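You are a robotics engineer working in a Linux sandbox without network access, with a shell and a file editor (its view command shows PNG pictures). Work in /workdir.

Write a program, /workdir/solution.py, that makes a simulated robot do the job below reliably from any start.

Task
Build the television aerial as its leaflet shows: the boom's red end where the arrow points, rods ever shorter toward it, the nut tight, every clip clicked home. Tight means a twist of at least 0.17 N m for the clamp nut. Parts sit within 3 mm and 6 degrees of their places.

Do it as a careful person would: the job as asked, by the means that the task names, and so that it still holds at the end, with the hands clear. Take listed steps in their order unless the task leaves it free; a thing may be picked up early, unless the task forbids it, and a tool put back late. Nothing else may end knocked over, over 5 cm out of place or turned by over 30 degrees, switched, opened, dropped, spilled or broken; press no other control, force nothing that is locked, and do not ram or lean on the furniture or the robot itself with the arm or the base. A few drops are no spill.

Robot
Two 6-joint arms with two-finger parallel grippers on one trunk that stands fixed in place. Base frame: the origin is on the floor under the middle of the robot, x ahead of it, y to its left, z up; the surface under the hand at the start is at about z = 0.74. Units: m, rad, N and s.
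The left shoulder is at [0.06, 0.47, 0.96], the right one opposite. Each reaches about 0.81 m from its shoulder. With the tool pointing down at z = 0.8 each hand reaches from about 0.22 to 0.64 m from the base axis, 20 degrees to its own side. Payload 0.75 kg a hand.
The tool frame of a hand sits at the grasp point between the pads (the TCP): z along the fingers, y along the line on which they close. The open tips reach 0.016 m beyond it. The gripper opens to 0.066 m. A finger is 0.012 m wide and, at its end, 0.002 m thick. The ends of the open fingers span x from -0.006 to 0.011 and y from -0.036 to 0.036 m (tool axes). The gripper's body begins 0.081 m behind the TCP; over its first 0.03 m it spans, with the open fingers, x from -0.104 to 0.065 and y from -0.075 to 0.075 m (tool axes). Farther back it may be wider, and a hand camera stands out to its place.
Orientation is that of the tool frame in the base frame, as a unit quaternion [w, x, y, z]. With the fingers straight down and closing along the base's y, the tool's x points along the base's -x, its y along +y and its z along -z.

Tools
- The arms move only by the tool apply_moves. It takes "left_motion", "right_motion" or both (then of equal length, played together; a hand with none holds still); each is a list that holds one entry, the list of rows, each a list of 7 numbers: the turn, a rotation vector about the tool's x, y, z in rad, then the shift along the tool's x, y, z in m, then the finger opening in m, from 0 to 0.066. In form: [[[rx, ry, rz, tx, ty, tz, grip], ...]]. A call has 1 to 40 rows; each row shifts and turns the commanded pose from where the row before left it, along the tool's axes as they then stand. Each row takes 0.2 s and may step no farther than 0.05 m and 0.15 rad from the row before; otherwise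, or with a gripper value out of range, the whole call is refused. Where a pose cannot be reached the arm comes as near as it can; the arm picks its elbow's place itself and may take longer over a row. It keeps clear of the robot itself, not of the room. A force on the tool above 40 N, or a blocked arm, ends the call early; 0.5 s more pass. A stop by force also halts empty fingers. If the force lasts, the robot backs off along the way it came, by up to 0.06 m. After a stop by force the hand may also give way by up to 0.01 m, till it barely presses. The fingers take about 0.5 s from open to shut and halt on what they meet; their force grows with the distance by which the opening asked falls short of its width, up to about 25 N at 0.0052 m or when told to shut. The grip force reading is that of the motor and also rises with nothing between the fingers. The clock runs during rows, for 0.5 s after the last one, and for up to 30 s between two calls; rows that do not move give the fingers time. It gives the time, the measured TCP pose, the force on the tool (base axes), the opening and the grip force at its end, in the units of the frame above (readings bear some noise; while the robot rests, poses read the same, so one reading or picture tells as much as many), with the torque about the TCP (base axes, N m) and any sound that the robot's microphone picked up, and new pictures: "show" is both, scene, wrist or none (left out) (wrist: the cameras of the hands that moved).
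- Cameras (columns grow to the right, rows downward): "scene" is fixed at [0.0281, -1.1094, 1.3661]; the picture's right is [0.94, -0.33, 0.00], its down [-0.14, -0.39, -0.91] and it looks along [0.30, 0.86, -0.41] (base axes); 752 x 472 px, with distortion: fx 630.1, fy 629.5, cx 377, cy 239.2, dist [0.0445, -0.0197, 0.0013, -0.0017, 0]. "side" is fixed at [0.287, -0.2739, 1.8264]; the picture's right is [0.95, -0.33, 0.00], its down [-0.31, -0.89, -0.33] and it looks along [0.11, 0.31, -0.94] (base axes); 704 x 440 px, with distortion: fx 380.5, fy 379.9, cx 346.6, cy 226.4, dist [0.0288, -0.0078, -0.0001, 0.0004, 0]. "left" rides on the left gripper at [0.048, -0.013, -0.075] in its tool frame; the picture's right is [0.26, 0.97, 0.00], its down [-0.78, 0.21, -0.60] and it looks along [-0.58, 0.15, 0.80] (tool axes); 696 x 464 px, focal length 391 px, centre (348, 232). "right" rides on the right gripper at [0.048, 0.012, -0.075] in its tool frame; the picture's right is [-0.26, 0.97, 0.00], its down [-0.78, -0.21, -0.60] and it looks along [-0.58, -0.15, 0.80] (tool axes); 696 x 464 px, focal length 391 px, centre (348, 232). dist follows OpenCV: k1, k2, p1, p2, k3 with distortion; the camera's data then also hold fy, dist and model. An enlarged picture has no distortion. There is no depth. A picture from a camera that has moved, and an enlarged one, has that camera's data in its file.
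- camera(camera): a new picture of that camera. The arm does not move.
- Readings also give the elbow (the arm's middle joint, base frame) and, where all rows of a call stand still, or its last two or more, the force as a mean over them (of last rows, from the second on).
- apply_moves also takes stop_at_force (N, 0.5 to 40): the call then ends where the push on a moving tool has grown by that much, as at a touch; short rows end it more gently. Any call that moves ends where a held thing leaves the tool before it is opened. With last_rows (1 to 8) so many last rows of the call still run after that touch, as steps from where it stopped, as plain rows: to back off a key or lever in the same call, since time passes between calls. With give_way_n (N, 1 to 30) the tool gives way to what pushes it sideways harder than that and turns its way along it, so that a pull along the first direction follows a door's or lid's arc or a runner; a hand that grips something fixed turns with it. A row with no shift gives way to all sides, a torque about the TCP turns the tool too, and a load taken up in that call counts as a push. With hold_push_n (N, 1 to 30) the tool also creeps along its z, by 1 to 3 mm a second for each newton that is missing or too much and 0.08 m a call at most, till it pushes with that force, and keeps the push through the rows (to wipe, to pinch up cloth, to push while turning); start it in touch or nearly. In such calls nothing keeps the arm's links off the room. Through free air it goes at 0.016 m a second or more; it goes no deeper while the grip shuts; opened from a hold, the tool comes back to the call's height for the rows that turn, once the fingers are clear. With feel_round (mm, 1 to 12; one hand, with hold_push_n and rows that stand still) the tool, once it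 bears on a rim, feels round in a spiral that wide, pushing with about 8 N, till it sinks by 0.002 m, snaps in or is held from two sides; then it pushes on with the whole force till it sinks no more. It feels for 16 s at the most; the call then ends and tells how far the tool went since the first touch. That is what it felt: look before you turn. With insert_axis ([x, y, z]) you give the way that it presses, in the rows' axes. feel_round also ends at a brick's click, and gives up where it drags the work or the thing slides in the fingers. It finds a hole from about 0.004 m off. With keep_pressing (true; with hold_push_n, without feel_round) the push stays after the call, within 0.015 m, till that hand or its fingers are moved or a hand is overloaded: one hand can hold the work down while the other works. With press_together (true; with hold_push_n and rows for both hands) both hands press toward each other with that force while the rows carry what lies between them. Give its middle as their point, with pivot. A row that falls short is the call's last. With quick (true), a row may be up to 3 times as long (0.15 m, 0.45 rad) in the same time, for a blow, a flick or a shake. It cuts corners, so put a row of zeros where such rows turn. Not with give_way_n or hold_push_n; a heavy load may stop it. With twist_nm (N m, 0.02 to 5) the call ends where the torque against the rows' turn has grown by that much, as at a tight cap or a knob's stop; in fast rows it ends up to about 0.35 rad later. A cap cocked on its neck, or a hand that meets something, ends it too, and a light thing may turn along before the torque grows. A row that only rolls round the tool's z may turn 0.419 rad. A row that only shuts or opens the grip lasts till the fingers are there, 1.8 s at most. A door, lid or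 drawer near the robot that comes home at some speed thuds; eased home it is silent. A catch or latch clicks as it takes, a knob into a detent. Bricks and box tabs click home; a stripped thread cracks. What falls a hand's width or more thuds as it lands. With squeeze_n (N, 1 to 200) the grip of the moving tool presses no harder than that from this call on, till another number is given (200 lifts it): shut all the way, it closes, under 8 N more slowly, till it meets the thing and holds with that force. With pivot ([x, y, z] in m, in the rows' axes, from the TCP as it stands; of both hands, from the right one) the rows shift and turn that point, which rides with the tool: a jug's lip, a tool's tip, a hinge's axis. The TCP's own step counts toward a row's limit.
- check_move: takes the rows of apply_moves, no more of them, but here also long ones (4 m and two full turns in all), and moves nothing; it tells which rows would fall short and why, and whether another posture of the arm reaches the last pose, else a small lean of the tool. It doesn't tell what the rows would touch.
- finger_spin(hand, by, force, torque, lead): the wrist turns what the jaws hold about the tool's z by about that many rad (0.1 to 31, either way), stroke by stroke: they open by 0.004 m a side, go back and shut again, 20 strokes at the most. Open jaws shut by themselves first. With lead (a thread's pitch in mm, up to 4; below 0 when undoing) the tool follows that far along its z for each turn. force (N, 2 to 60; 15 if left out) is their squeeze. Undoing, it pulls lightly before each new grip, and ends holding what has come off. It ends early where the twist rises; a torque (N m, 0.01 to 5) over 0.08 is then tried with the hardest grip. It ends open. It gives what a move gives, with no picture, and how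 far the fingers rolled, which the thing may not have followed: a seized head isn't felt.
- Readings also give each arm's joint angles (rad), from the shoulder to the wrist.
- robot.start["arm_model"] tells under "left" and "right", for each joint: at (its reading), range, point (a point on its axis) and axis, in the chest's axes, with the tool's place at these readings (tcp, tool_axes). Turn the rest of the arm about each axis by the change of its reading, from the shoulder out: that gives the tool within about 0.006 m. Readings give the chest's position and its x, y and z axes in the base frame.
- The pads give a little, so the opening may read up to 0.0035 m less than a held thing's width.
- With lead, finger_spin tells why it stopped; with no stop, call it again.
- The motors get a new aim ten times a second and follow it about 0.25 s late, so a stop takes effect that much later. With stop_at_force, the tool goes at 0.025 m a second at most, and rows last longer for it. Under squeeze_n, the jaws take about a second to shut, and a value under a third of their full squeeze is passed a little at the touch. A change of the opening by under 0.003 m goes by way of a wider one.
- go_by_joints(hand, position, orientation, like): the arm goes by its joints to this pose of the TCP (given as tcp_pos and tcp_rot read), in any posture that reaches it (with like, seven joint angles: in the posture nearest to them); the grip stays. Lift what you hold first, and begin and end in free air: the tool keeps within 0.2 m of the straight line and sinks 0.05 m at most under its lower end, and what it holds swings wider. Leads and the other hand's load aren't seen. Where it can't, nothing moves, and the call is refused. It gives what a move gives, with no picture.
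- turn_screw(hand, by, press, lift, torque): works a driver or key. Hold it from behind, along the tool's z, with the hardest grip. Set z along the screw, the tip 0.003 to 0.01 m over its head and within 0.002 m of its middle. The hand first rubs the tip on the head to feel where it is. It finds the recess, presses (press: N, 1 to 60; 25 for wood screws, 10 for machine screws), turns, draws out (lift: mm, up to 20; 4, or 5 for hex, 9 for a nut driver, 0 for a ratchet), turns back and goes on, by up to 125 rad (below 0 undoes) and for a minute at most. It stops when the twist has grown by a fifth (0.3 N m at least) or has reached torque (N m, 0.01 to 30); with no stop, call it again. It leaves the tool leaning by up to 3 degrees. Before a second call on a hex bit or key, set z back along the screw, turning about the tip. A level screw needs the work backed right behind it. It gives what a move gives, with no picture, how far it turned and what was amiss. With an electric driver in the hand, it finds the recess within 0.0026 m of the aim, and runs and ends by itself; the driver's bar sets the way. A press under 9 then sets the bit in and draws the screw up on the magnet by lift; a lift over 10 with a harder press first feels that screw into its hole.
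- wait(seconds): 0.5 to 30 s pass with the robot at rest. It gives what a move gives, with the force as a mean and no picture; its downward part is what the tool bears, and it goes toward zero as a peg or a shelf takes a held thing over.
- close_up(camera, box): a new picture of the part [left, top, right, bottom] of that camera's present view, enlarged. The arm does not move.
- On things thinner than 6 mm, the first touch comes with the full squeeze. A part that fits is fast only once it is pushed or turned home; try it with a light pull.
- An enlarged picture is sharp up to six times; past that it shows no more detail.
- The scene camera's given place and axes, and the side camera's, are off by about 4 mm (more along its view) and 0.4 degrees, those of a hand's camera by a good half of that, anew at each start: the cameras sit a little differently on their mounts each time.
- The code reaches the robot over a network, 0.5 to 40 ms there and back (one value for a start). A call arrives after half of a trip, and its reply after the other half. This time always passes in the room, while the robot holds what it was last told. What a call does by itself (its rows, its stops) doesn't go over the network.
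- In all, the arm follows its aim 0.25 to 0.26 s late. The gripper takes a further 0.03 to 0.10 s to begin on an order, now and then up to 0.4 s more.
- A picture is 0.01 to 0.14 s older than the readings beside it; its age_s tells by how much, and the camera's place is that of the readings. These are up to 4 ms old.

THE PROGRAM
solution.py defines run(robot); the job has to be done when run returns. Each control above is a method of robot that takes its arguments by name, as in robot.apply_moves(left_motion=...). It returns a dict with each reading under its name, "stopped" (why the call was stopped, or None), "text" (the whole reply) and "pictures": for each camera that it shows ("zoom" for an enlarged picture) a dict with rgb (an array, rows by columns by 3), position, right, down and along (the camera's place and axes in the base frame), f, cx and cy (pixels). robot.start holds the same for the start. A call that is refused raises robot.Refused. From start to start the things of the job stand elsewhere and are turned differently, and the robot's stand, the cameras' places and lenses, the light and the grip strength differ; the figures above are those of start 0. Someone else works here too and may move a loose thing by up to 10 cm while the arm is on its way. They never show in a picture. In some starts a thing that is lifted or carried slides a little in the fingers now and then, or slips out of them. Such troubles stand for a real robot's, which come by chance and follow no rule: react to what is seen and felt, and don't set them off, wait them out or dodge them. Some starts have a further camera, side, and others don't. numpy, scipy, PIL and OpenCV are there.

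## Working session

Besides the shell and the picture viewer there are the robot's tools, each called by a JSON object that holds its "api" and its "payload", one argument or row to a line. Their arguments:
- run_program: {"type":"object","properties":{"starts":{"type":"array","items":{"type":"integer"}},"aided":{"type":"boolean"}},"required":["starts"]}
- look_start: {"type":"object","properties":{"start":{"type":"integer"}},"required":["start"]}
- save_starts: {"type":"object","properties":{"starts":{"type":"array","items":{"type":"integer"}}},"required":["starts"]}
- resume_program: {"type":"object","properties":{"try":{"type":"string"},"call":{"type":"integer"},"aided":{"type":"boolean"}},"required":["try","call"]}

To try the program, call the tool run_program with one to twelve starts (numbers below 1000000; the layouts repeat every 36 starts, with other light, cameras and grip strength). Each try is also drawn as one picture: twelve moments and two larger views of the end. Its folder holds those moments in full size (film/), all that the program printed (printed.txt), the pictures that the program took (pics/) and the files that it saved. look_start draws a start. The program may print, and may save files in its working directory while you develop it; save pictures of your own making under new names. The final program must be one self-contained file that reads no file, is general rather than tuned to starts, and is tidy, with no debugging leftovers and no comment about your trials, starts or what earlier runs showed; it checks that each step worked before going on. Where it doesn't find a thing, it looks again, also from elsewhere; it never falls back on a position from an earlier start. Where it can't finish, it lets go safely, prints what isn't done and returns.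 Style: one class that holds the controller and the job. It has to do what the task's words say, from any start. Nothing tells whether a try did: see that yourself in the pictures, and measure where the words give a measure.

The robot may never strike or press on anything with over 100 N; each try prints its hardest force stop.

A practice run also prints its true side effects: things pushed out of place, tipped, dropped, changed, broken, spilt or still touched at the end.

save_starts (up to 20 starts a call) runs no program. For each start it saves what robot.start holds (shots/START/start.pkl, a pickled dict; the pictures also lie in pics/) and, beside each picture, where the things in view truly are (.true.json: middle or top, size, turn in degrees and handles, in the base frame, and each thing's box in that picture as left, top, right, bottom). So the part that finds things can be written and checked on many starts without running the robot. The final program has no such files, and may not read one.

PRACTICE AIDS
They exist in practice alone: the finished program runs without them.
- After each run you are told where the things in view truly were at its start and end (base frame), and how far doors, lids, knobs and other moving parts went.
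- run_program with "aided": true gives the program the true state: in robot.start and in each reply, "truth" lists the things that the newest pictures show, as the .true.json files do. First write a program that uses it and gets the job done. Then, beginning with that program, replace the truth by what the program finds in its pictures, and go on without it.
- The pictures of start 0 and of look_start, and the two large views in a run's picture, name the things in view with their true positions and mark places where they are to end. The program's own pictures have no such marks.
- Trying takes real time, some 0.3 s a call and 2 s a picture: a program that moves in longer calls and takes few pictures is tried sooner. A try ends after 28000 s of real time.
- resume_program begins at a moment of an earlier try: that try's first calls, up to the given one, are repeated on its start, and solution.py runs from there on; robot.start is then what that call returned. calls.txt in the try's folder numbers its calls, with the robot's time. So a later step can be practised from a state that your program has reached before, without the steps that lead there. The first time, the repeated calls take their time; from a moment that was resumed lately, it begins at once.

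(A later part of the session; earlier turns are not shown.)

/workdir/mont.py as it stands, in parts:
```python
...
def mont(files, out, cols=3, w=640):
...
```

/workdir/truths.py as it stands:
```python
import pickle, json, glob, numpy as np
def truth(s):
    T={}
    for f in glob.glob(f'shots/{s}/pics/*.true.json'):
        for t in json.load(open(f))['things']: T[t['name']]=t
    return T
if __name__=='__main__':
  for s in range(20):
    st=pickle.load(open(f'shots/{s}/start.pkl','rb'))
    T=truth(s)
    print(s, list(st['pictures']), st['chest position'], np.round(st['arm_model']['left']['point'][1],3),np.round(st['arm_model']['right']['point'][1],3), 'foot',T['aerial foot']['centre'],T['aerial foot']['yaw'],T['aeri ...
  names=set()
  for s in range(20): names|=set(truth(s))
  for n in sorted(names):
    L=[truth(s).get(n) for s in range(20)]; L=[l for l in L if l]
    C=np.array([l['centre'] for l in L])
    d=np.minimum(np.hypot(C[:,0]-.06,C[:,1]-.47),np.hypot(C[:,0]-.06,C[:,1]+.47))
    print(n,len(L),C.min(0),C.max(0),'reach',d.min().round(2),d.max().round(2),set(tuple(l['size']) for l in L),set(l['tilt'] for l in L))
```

View /workdir/start0/pics/000_side.png

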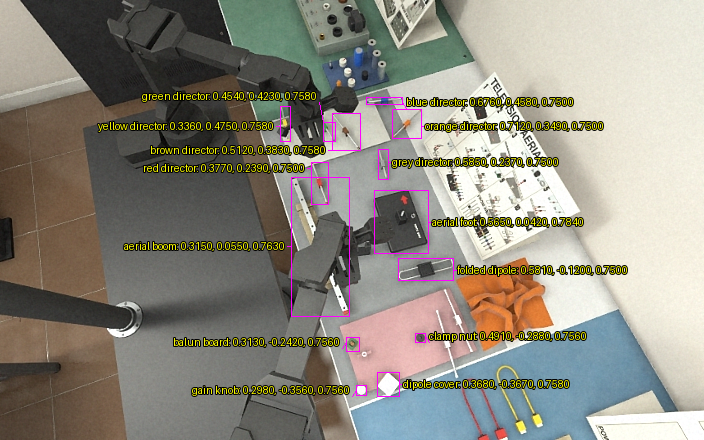

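View /workdir/start0/pics/000_scene.png

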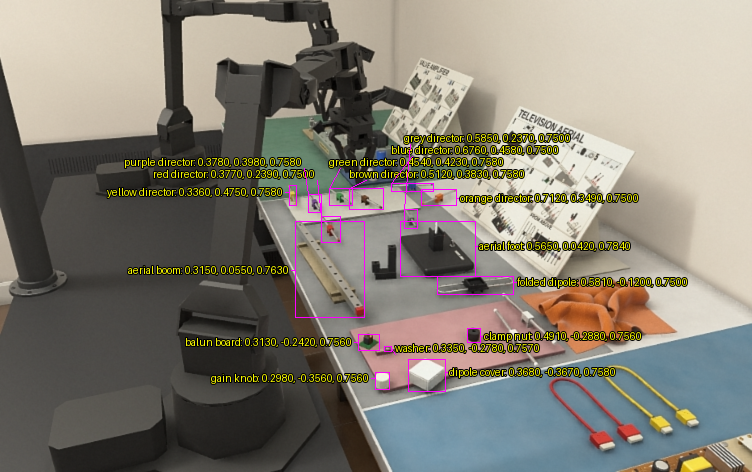

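```bash
cd /workdir && cat cad.py c_parts.py c_mount.py mont.py; ls exp runs tmp | head -150; cat exp/e4.py; python3 -c "
from truths import *
import json
T=truth(0)
for k,v in T.items(): print(k,v)
"
```

```text
"""parametric CAD fitting (dev only)"""
from off import *
def draw(B,v,bodies,occ=(),g=1.,scale=1):
    im=(255*(v.rgb[...,::-1]/255.)**g).astype(np.uint8).copy()
    if scale!=1: im=cv2.resize(im,None,fx=scale,fy=scale,interpolation=cv2.INTER_CUBIC)
    for sh,po in bodies:
        o=B.outline(sh,po,v,5/scale); o=pick(o,~B.hidden(v,o.world,list(bodies)+list(occ)))
        for p,r in zip((o.pixels+.5)*scale-.5,o.rim): cv2.circle(im,tuple(int(x) for x in np.round(p*16)),10,(0,255,0) if r else (255,255,0),-1,cv2.LINE_AA,4)
    return im
def cadfit(B,make,P,pose,views,sd={},reaches=(30,20,12,8,5,3,3),slack=(.0005,.003),poses=None,fingers=True,psd=(.02,.02,.02,.02,.02,.2),spacing=5):
    """make(P,view)-> list of (shape,pose in part frame); P dict; sd prior per name (default 2)"""
    names=[n for n in P if sd.get(n,2)>0]; P0=dict(P); P=dict(P); nv=len(views); n=len(names)
    dv=np.zeros((nv,6)) if poses is None else np.array([difference(q,pose) for q in poses]); p0=pose.copy()
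    for reach in reaches:
        data=[]
        for k,v in enumerate(views):
            pv=nudged(pose,dv[k]); bodies=make(P,v); alt=[make({**P,m:P[m]+.01},v) for m in names] if (k==0 or not fingers) else alt
            allb=[(s,pv@q) for s,q in bodies]+(B.fingers(v.tool,v.width) if fingers else [])
            for b,(s,q) in enumerate(bodies):
                o=B.outline(s,pv@q,v,spacing); o=pick(o,~B.hidden(v,o.world,allb))
                if not len(o.edge): continue
                r=int(max(2,reach*min(1,v.f/900) if v.f<400 else reach))
                off,mer=B.find_edges(v,o,r); J=B.pixel_slopes(v,o,pv[:3,3])
                pt=lambda s,q:apply(pv@q,s.start[o.edge]+o.share[:,None]*(s.end-s.start)[o.edge])
                base=pt(s,q); Jp=np.array([((pt(*a[b])-base)*J[:,:3]).sum(1)/.01 if len(a[b][0].start)==len(s.start) else np.zeros(len(J)) for a in alt]).reshape(n,len(J)).T
                A=np.zeros((len(J),n+6+6*nv)); A[:,:n]=Jp; A[:,n:n+6]=J; A[:,n+6+6*k:n+12+6*k]=J
                data.append((A,off,mer,r))
        prior=np.r_[[sd.get(m,2) for m in names],psd,np.tile(np.repeat(slack,3),nv)]**-2.
        now=np.r_[[P[m]-P0[m] for m in names],difference(pose,p0),dv.ravel()]
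        x=np.zeros(len(now))
        for f in (.6,.5,.4,.3,.25):
            H=np.diag(prior); g=-prior*now; sc=[]
            for A,off,mer,r in data:
                sg=max(f*r,.7); w=mer*np.exp(-(off-(A@x)[:,None])**2/2/sg**2); t=w.sum(1)+1e-9; tgt=(w*off).sum(1)/t; W=t/(t+.15)/(sg*2)**2
                H=H+A.T@(A*W[:,None]); g=g+A.T@(W*tgt); sc.append(w.max(1))
            x=np.linalg.solve(H,g)
        for i,m in enumerate(names): P[m]+=x[i]
        pose=nudged(pose,x[n:n+6]); dv+=x[n+6:].reshape(nv,6)
    s=np.sqrt(np.diag(np.linalg.inv(H)))
    print(' '.join('%s=%.2f(%.2f)'%(m,P[m],s[i]) for i,m in enumerate(names)),'score %.2f'%np.concatenate(sc).mean())
    print('pose',pose[:3,3]*1e3,np.degrees(heading(pose)).round(2),np.degrees(tilt(pose)).round(2),'dv',np.abs(dv).mean(0)*1e3)
    return P,pose,[nudged(pose,d) for d in dv]
from cad import *
B=builder('runs/011_start0'); I=pickle.load(open('runs/011_start0/index.pkl','rb'))
S=[load(B,n) for n in range(16)]
for h,a in B.arms.items():
    vs=[v for v in S if v.arm is a]; M=B.camera_mount(a); ws=[]
    for v in vs: B.colours(v); ws.append(Record(**{**vars(v),'camera':M,'blockers':[]}))
    sh=shape_of(*[finger_pieces(k,vs[0].width*1e3)[0] for k in (-1,1)])
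    f=B.fit(sh,np.eye(4),ws,weight_of(.002,.003),reaches=(36,18,8,3),slack=np.zeros(6))
    if len(sys.argv)<2: print(h,difference(f.pose,np.eye(4))*1e3,f.score,a.calibration[6:12]*1e3)
def views(*names): return [load(B,n) for i in I if i[0] in names for n in i[1:3]]
def run(names,fn,P,pose,sd={},g=.6,show=(1,3,5,7,9,0),**k):
    V=views(*names); make=lambda p,v:[(fn(p),np.eye(4))]
    f=B.fit(fn(P),pose,V[::2],weight_of(.01,[.02,.02,.1]),reaches=(24,16,12,8,5,3),slack=np.repeat([.001,.003],3))
    P,pose,ps=cadfit(B,make,P,f.pose,V,sd,poses=[p for p in f.seen for _ in 'ab'],reaches=(16,12,8,6,4,3),slack=(.001,.004),**k)
    pickle.dump((P,pose),open(f'tmp/cad_{names[0]}.pkl','wb'))
    return [draw(B,V[i],[(fn(P),ps[i])],B.fingers(V[i].tool,V[i].width),g=g) for i in show]
at=lambda x,y,z,d:frame([x,y,z],turn(Z*np.radians(d)))
def leg(p,s,length,paint,top):
    i,o,c=p['li'],p['lo'],p['lc']
    return prism([(s*(i+c),0),(s*o,0),(s*o,top),(s*i,top),(s*i,p['lh'])],0,both(length),paint,.15)
def director(p,paint='red',L=None):
    L=p['L']
    return shape_of(block(p['bx'],p['by'],(p['z0'],p['z1']),paint,.7),*[leg(p,s,p['lx'],paint,p['z0']) for s in(-1,1)],
      prism(circle(p['pd'],count=12),2,(p['pz'],p['z0']),paint),tube((0,-L/2+p['cl'],p['rz']),(0,L/2-p['cl'],p['rz']),p['rd'],'metal'),
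      *[tube((0,s*(L/2-p['cl']),p['rz']),(0,s*L/2,p['rz']),p['cd'],paint) for s in (-1,1)])
def foot(p):
    ar=[(p['a0'],-p['aw']),(p['a1'],-p['aw']),(p['a1'],-p['ab']),(p['a2'],0),(p['a1'],p['ab']),(p['a1'],p['aw']),(p['a0'],p['aw'])]
    return shape_of(block((p['x0'],p['x1']),(p['y0'],p['y1']),(0,p['h']),'black',6),block(p['px'],p['py'],(p['h'],p['ph']),'black',.5),
      *[prism([(s*p['wi'],p['ph']),(s*p['wo'],p['ph']),(s*p['wo'],p['wh']),(s*p['wc'],p['wh']),(s*p['wi'],p['wm'])],0,both(p['px']),'black') for s in(-1,1)],
      prism(circle(p['sd'],count=12),2,(p['ph'],p['sh']-p['sc']),'metal'),solid(np.c_[circle(p['sd'],count=12),[p['sh']-p['sc']]*12],np.c_[circle(p['st'],count=12),[p['sh']]*12],'metal'),
      prism(circle(p['kd'],(0,p['ky']),12),2,(p['nh'],p['kh']),'metal'),
      prism(circle(p['nd'],count=6)@turn(Z*p['na']*.1)[:2,:2]+(0,p['ky']),2,(p['h'],p['nh']),'metal'),mark(np.add(ar,(0,p['ay'])),p['h']+.2,'red'))
def boom(p):
    H=[p['h%d'%i] for i in range(10)]+[0]
    return shape_of(block((p['x0'],p['x1']),p['w'],(0,p['w']),'metal',.1),block((p['x1'],p['x2']),p['cw'],(p['w']/2-p['cw']/2,p['w']/2+p['cw']/2),'red',.7),
      block((p['xm'],p['x0']),p['cw'],(p['w']/2-p['cw']/2,p['w']/2+p['cw']/2),'black',.7),*[mark(circle(p['hd'] if h else p['sd'],(h,0),16),p['w'],'metal') for h in H])

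def ring(o,i,z,paint): return [prism(circle(o),2,z,paint),mark(circle(i),z[1],paint)]
def washer(p): return shape_of(*ring(p['o'],p['i'],(0,p['h']),'metal'))
def nut(p): return shape_of(prism(circle(p['d']),2,(0,p['z']),'black'),*ring(p['o'],p['i'],(p['z'],p['h']),'black'))
def knob(p): return shape_of(prism(circle(p['o']),2,(0,p['h']),'white',.8))
def cover(p): return shape_of(block(p['x'],p['y'],(0,p['h']),'white',.7))
def balun(p): return shape_of(block(p['x'],p['y'],(0,p['t']),'board',.1),block(p['cx'],p['cy'],(p['t'],p['h']),'black',2))
def dipole(p):
    a,L,z=p['a'],p['L']/2-p['rd']/2,p['rz']; R=a
    arc=[(R*np.cos(t),L-R+R*np.sin(t),z) for t in np.linspace(0,np.pi,7)]
    return shape_of(block(p['x'],p['y'],(p['z0'],p['z1']),'black',.6),
      *[block((s*p['ix']/2,s*p['ox']/2),p['oy'],(p['z1'],p['h']),'black',.6) for s in(-1,1)],*[block(p['ix'],(s*p['iy']/2,s*p['oy']/2),(p['z1'],p['h']),'black',.6) for s in(-1,1)],
      *[leg(p,s,p['lx'],'black',p['z0']) for s in(-1,1)],*[tube((s*a,-L+5,z),(s*a,L-R,z),p['rd'],'metal') for s in(-1,1)],*[tube(u,v,p['rd'],'metal') for u,v in zip(arc,arc[1:])],tube((-a,-L,z),(a,-L,z),p['rd'],'metal'))
def bracket(p):
    w=p['w']
    return shape_of(block(p['x'],p['y'],(p['z0'],p['z1']),'black',.6),*[leg(p,s,p['lx'],'black',p['z0']) for s in(-1,1)],
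      block((p['a']-p['tx']/2,p['a']+p['tx']/2),p['ty'],(p['z1'],p['H']),'black',.4),block((p['b']-p['sx']/2,p['b']+p['sx']/2),p['sy'],(p['z1'],p['s0']),'black',.4),
      block((p['b']-w/2,p['b']+w/2),p['wy'],(p['s0'],p['h']),'black',.4),mark(circle(p['hd'],(p['a'],0),16),p['H'],'black'),mark(circle(p['hd'],(p['b'],0),16),p['h'],'black'))
D=dict(bx=12,by=23,z0=8,z1=21,li=7.7,lo=11,lc=1.2,lh=2,lx=12,pd=5.5,pz=3,L=149,cl=5,rz=15,rd=6,cd=6.5)
if __name__=='__main__':
  ims=[]; A=sys.argv; sh=dict(show=(1,3,5))
  if 'red' in A: ims+=run(['red'],director,D,at(.3818,.238,.743,0),dict(rd=.01),g=1,show=(1,5,7))
  if 'washer' in A: ims+=run(['washer'],washer,dict(o=12,i=6.4,h=1.6),at(.339,-.277,.758,0),g=1,**sh)
  if 'nut' in A: ims+=run(['clamp nut'],nut,dict(o=22,i=6,h=16,d=18,z=6),at(.496,-.287,.751,0),**sh)
  if 'knob' in A: ims+=run(['gain knob'],knob,dict(o=22,h=16),at(.302,-.355,.750,0),g=1,**sh)
  if 'cover' in A: ims+=run(['dipole cover'],cover,dict(x=39,y=43,h=21),at(.372,-.366,.750,-60),g=1,**sh)
  if 'balun' in A: ims+=run(['balun board'],balun,dict(x=24,y=28,t=1.6,cx=11,cy=14,h=16),at(.317,-.241,.750,-56),**sh)
  if 'dipole' in A: ims+=run(['dipole'],dipole,dict(x=39,y=43,z0=9,z1=13,ix=25,ox=32,iy=29,oy=36,h=20,li=7.8,lo=11.6,lc=1.6,lh=1.4,lx=24,a=12,L=164,rd=4.5,rz=11),at(.587,-.119,.745,85),show=(1,5,7,9,0,2))
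  if 'bracket' in A: ims+=run(['bracket'],bracket,dict(x=50,y=23,z0=9,z1=13,li=7.8,lo=11.6,lc=1.6,lh=1.4,lx=50,a=17,b=-17,tx=15,ty=15,H=71,sx=10,sy=12,s0=22,w=15,wy=15,h=36,hd=6.5),at(.430,-.0086,.7445,-12),show=(1,3,5,7,9,11))
  if ims: mont(ims,'tmp/m.png',3,600)
from cad import *
class Rb: pass
res={h:[] for h in HANDS}
for s in range(20):
    r=Rb(); r.start=pickle.load(open(f'shots/{s}/start.pkl','rb')); B=AerialBuilder(r)
    for h,a in B.arms.items():
        v=B.view_of(a,r.start['pictures'][h]); B.colours(v); v.blockers=[]; v.tool=np.eye(4); v.camera=a.mount
        sh=shape_of(*[finger_pieces(k,a.width*1e3)[0] for k in (-1,1)])
        t=time.time(); f=B.fit(sh,np.eye(4),[v],weight_of(.002,.003),reaches=(30,15,6,3),slack=np.zeros(6))
        res[h].append(np.r_[difference(f.pose,np.eye(4))*1e3,f.score,a.width*1e3,time.time()-t,v.f])
        if s==0: print(h,res[h][-1],np.sqrt(np.diag(np.linalg.inv(f.weight)))*1e3,a.mount[:3,3]*1e3)
for h in HANDS: R=np.array(res[h]); print(R.mean(0),R.std(0),R[:,6].min())
import sys, cv2, numpy as np
def mont(files, out, cols=3, w=640):
    ims=[]
    for f in files:
        im=cv2.imread(f) if isinstance(f,str) else f
        if im is None: continue
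        h=int(im.shape[0]*w/im.shape[1]); im=cv2.resize(im,(w,h),interpolation=cv2.INTER_AREA if w<im.shape[1] else cv2.INTER_CUBIC)
        if isinstance(f,str): cv2.putText(im,'/'.join(f.split('/')[-3:]).replace('/pics',''),(4,14),0,0.45,(0,255,255),1)
        ims.append(im)
    H=max(i.shape[0] for i in ims)
    rows=(len(ims)+cols-1)//cols
    M=np.zeros((rows*H,cols*w,3),np.uint8)
    for k,i in enumerate(ims):
        M[k//cols*H:k//cols*H+i.shape[0],k%cols*w:k%cols*w+w]=i
    cv2.imwrite(out,M)
if __name__=='__main__':
    mont(sys.argv[4:],sys.argv[1],int(sys.argv[2]),int(sys.argv[3]))
exp:
devbase.py
e1.py
e2.py
e3.py
e4.py

runs:
001_start0
003_start0
004_start0
005_start0
006_start0
007_start1
007_start2
007_start3
008_start1
009_start1
009_start2
010_start2
011_start0
012_start3
012_start4

tmp:
T0.pkl
cad_balun board.pkl
cad_boomL.pkl
cad_bracket.pkl
cad_clamp nut.pkl
cad_dipole cover.pkl
cad_dipole.pkl
cad_foot.pkl
cad_gain knob.pkl
cad_red.pkl
cad_reflector.pkl
cad_washer.pkl
ll.png
lr.png
m.png
m2.png
z.png
def run(robot):
    B=Dev(robot); rng=np.random.default_rng(robot.start['left_tcp_pos'][0].__hash__()%1000); log=[]; aim={}
    def step(d,n=1,still=2):
        m={}
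        for h in HANDS:
            rows=[]
            for i in range(n):
                s=inverse(chain(aim[h])[0])@chain(aim[h]+d/n)[0]; aim[h]=aim[h]+d/n
                rows.append([*map(float,turn_vector(s)),*map(float,s[:3,3]),.066])
            m[h+'_motion']=[rows+[[0.]*6+[.066]]*still]
        B.read(robot.apply_moves(**m))
        log.append([(aim[h],B.arms[h].joints,np.r_[B.reply[h+'_ft_force'],B.reply[h+'_wrist_torque']],d) for h in HANDS])
    for spots in (((.44,.08),(.36,-.36)),((.5,.3),(.6,-.4))):
        for (h,a),p in zip(B.arms.items(),spots):
            G=frame([*p,.89],turn(Z*-.5*a.side)@DOWN); x=Rotation.from_matrix(G[:3,:3]).as_quat()
            B.read(robot.go_by_joints(hand=h,position=list(G[:3,3]),orientation=[x[3],*x[:3]])); aim[h]=B.joints_for(a,G)
        off=np.zeros(6)
        for k in range(30):
            new=rng.uniform(-1,1,6)*[.015,.06,.025,.02,.02,.02]; step(new-off,2); off=new
    pickle.dump(log,open('id.pkl','wb'))
aerial foot {'name': 'aerial foot', 'centre': [0.565, 0.042, 0.784], 'size': [0.18, 0.114, 0.088], 'yaw': 86.0, 'tilt': 0, 'foot_top_z': [0.74, 0.828], 'box': [73, 109, 256, 238]}
aerial boom {'name': 'aerial boom', 'centre': [0.315, 0.055, 0.763], 'size': [0.442, 0.015, 0.015], 'yaw': -88.0, 'tilt': 0, 'foot_top_z': [0.756, 0.771]}
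washer {'name': 'washer', 'centre': [0.335, -0.278, 0.757], 'size': [0.012, 0.012, 0.002], 'yaw': -90.0, 'tilt': 0, 'foot_top_z': [0.756, 0.758]}
balun board {'name': 'balun board', 'centre': [0.313, -0.242, 0.756], 'size': [0.024, 0.028, 0.016], 'yaw': -56.0, 'tilt': 0, 'foot_top_z': [0.748, 0.764]}
clamp nut {'name': 'clamp nut', 'centre': [0.491, -0.288, 0.756], 'size': [0.022, 0.022, 0.016], 'yaw': 9.0, 'tilt': 0, 'foot_top_z': [0.748, 0.764]}
gain knob {'name': 'gain knob', 'centre': [0.298, -0.356, 0.756], 'size': [0.022, 0.022, 0.016], 'yaw': 52.0, 'tilt': 0, 'foot_top_z': [0.748, 0.764]}
brown director {'name': 'brown director', 'centre': [0.512, 0.383, 0.758], 'size': [0.012, 0.156, 0.021], 'yaw': 14.0, 'tilt': 0, 'foot_top_z': [0.748, 0.769], 'box': [409, 191, 554, 207]}
red director {'name': 'red director', 'centre': [0.377, 0.239, 0.75], 'size': [0.012, 0.149, 0.021], 'yaw': 0.0, 'tilt': 0, 'foot_top_z': [0.74, 0.761], 'box': [302, 15, 470, 63]}
orange director {'name': 'orange director', 'centre': [0.712, 0.349, 0.75], 'size': [0.012, 0.142, 0.021], 'yaw': 117.0, 'tilt': 0, 'foot_top_z': [0.74, 0.761], 'box': [386, 274, 408, 344]}
yellow director {'name': 'yellow director', 'centre': [0.336, 0.475, 0.758], 'size': [0.012, 0.135, 0.021], 'yaw': 174.0, 'tilt': 0, 'foot_top_z': [0.748, 0.769], 'box': [597, 23, 696, 72]}
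green director {'name': 'green director', 'centre': [0.454, 0.423, 0.758], 'size': [0.012, 0.128, 0.021], 'yaw': 10.0, 'tilt': 0, 'foot_top_z': [0.748, 0.769], 'box': [477, 151, 604, 172]}
blue director {'name': 'blue director', 'centre': [0.676, 0.458, 0.75], 'size': [0.012, 0.121, 0.021], 'yaw': 78.0, 'tilt': 0, 'foot_top_z': [0.74, 0.761], 'box': [455, 293, 483, 334]}
purple director {'name': 'purple director', 'centre': [0.378, 0.398, 0.758], 'size': [0.012, 0.114, 0.021], 'yaw': 0.0, 'tilt': 0, 'foot_top_z': [0.748, 0.769], 'box': [497, 67, 617, 101]}
grey director {'name': 'grey director', 'centre': [0.585, 0.237, 0.75], 'size': [0.012, 0.107, 0.021], 'yaw': -8.0, 'tilt': 0, 'foot_top_z': [0.74, 0.761], 'box': [293, 210, 380, 242]}
folded dipole {'name': 'folded dipole', 'centre': [0.581, -0.12, 0.75], 'size': [0.039, 0.164, 0.02], 'yaw': 85.0, 'tilt': 0, 'foot_top_z': [0.74, 0.76], 'box': [0, 89, 20, 125]}
dipole cover {'name': 'dipole cover', 'centre': [0.368, -0.367, 0.758], 'size': [0.039, 0.043, 0.021], 'yaw': -60.0, 'tilt': 0, 'foot_top_z': [0.748, 0.769]}
```

View /workdir/tmp/ll.png

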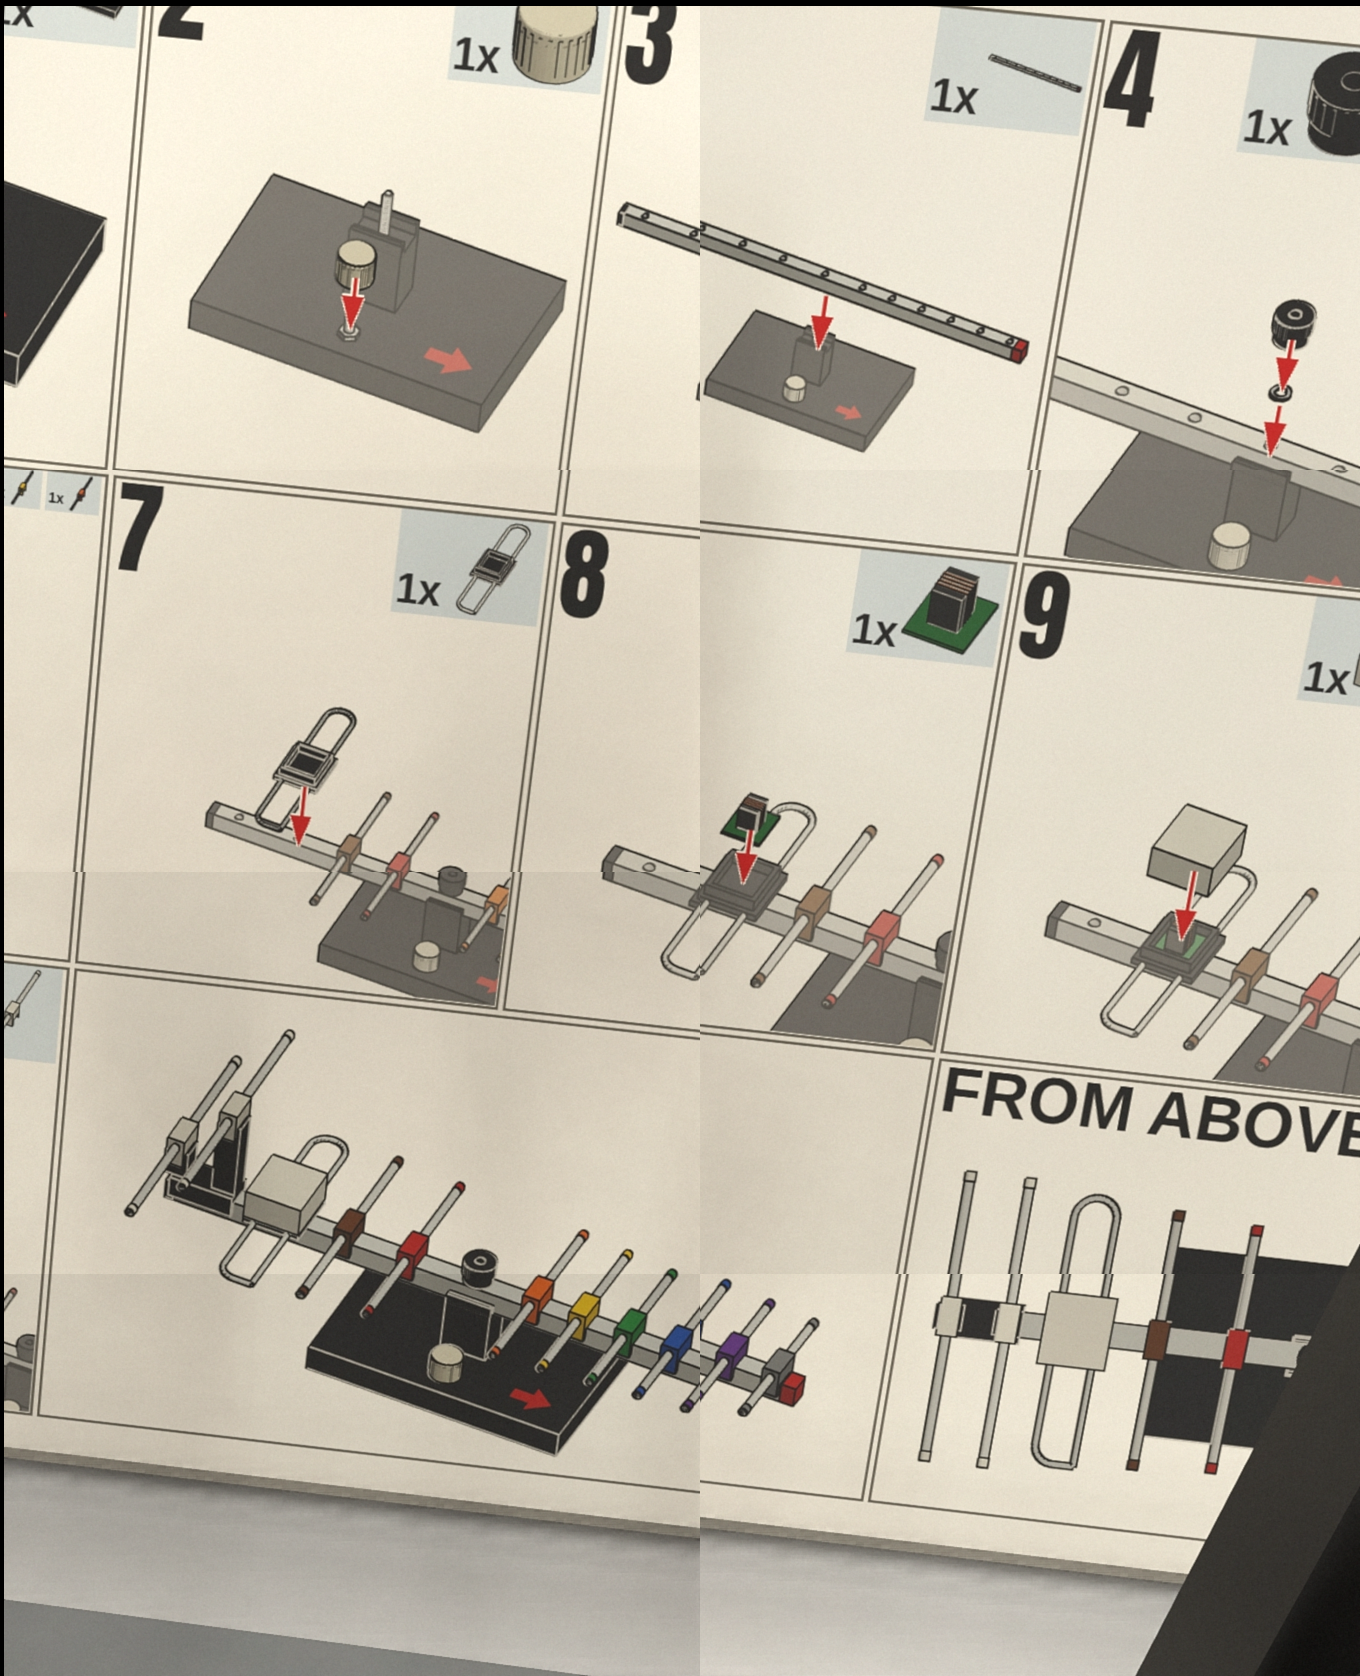

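View /workdir/tmp/lr.png

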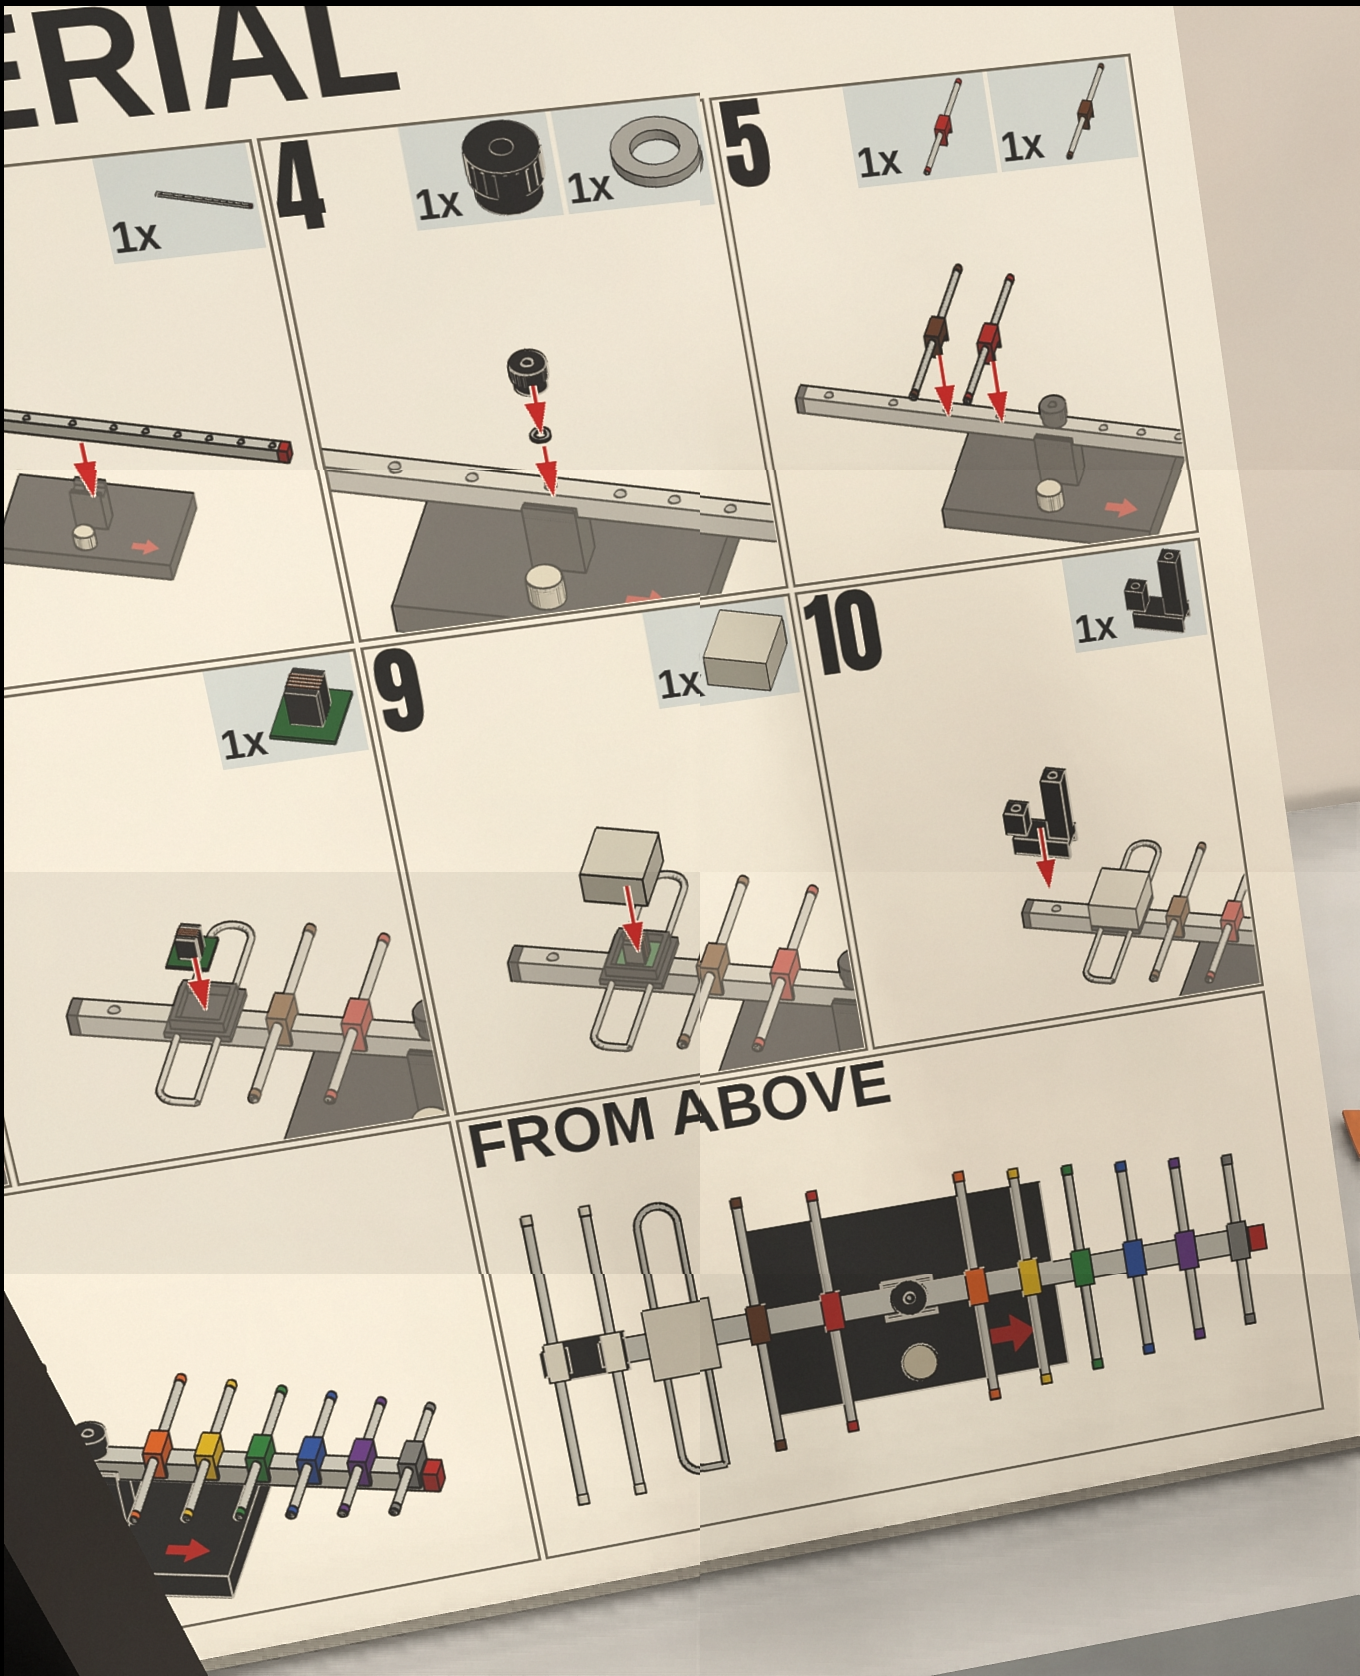

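```bash
cd /workdir && python3 -c "
from mont import mont
mont([f'shots/{s}/pics/'+[f for f in sorted(__import__('os').listdir(f'shots/{s}/pics')) if f.endswith('scene.png')][0] for s in (1,5,6,7,11,14)],'tmp/m.png',2,752)
"; ls runs/012_start3 runs/011_start0; sed -n 1,30p runs/011_start0/calls.txt
```

```text
runs/011_start0:
arms.pkl
calls.txt
film
film.png
index.pkl
log.txt
pics
printed.txt
solution.py
views

runs/012_start3:
calls.txt
film
film.png
id.pkl
log.txt
pics
printed.txt
solution.py
views
1 2.6 s apply_moves
2 5.2 s apply_moves
3 7.6 s apply_moves
4 9.8 s apply_moves
5 12.4 s apply_moves
6 15.0 s apply_moves
7 17.4 s apply_moves
8 19.6 s apply_moves
9 25.2 s apply_moves
10 27.2 s apply_moves
11 28.3 s apply_moves
12 28.3 s camera
13 29.6 s apply_moves
14 29.6 s camera
15 31.0 s apply_moves
16 31.0 s camera
17 32.4 s apply_moves
18 32.4 s camera
19 33.7 s apply_moves
20 33.7 s camera
21 35.1 s apply_moves
22 35.1 s camera
23 36.2 s apply_moves
24 40.4 s apply_moves
25 40.4 s close_up
26 42.8 s apply_moves
27 42.8 s close_up
28 45.6 s apply_moves
29 45.6 s close_up
30 47.8 s apply_moves
```

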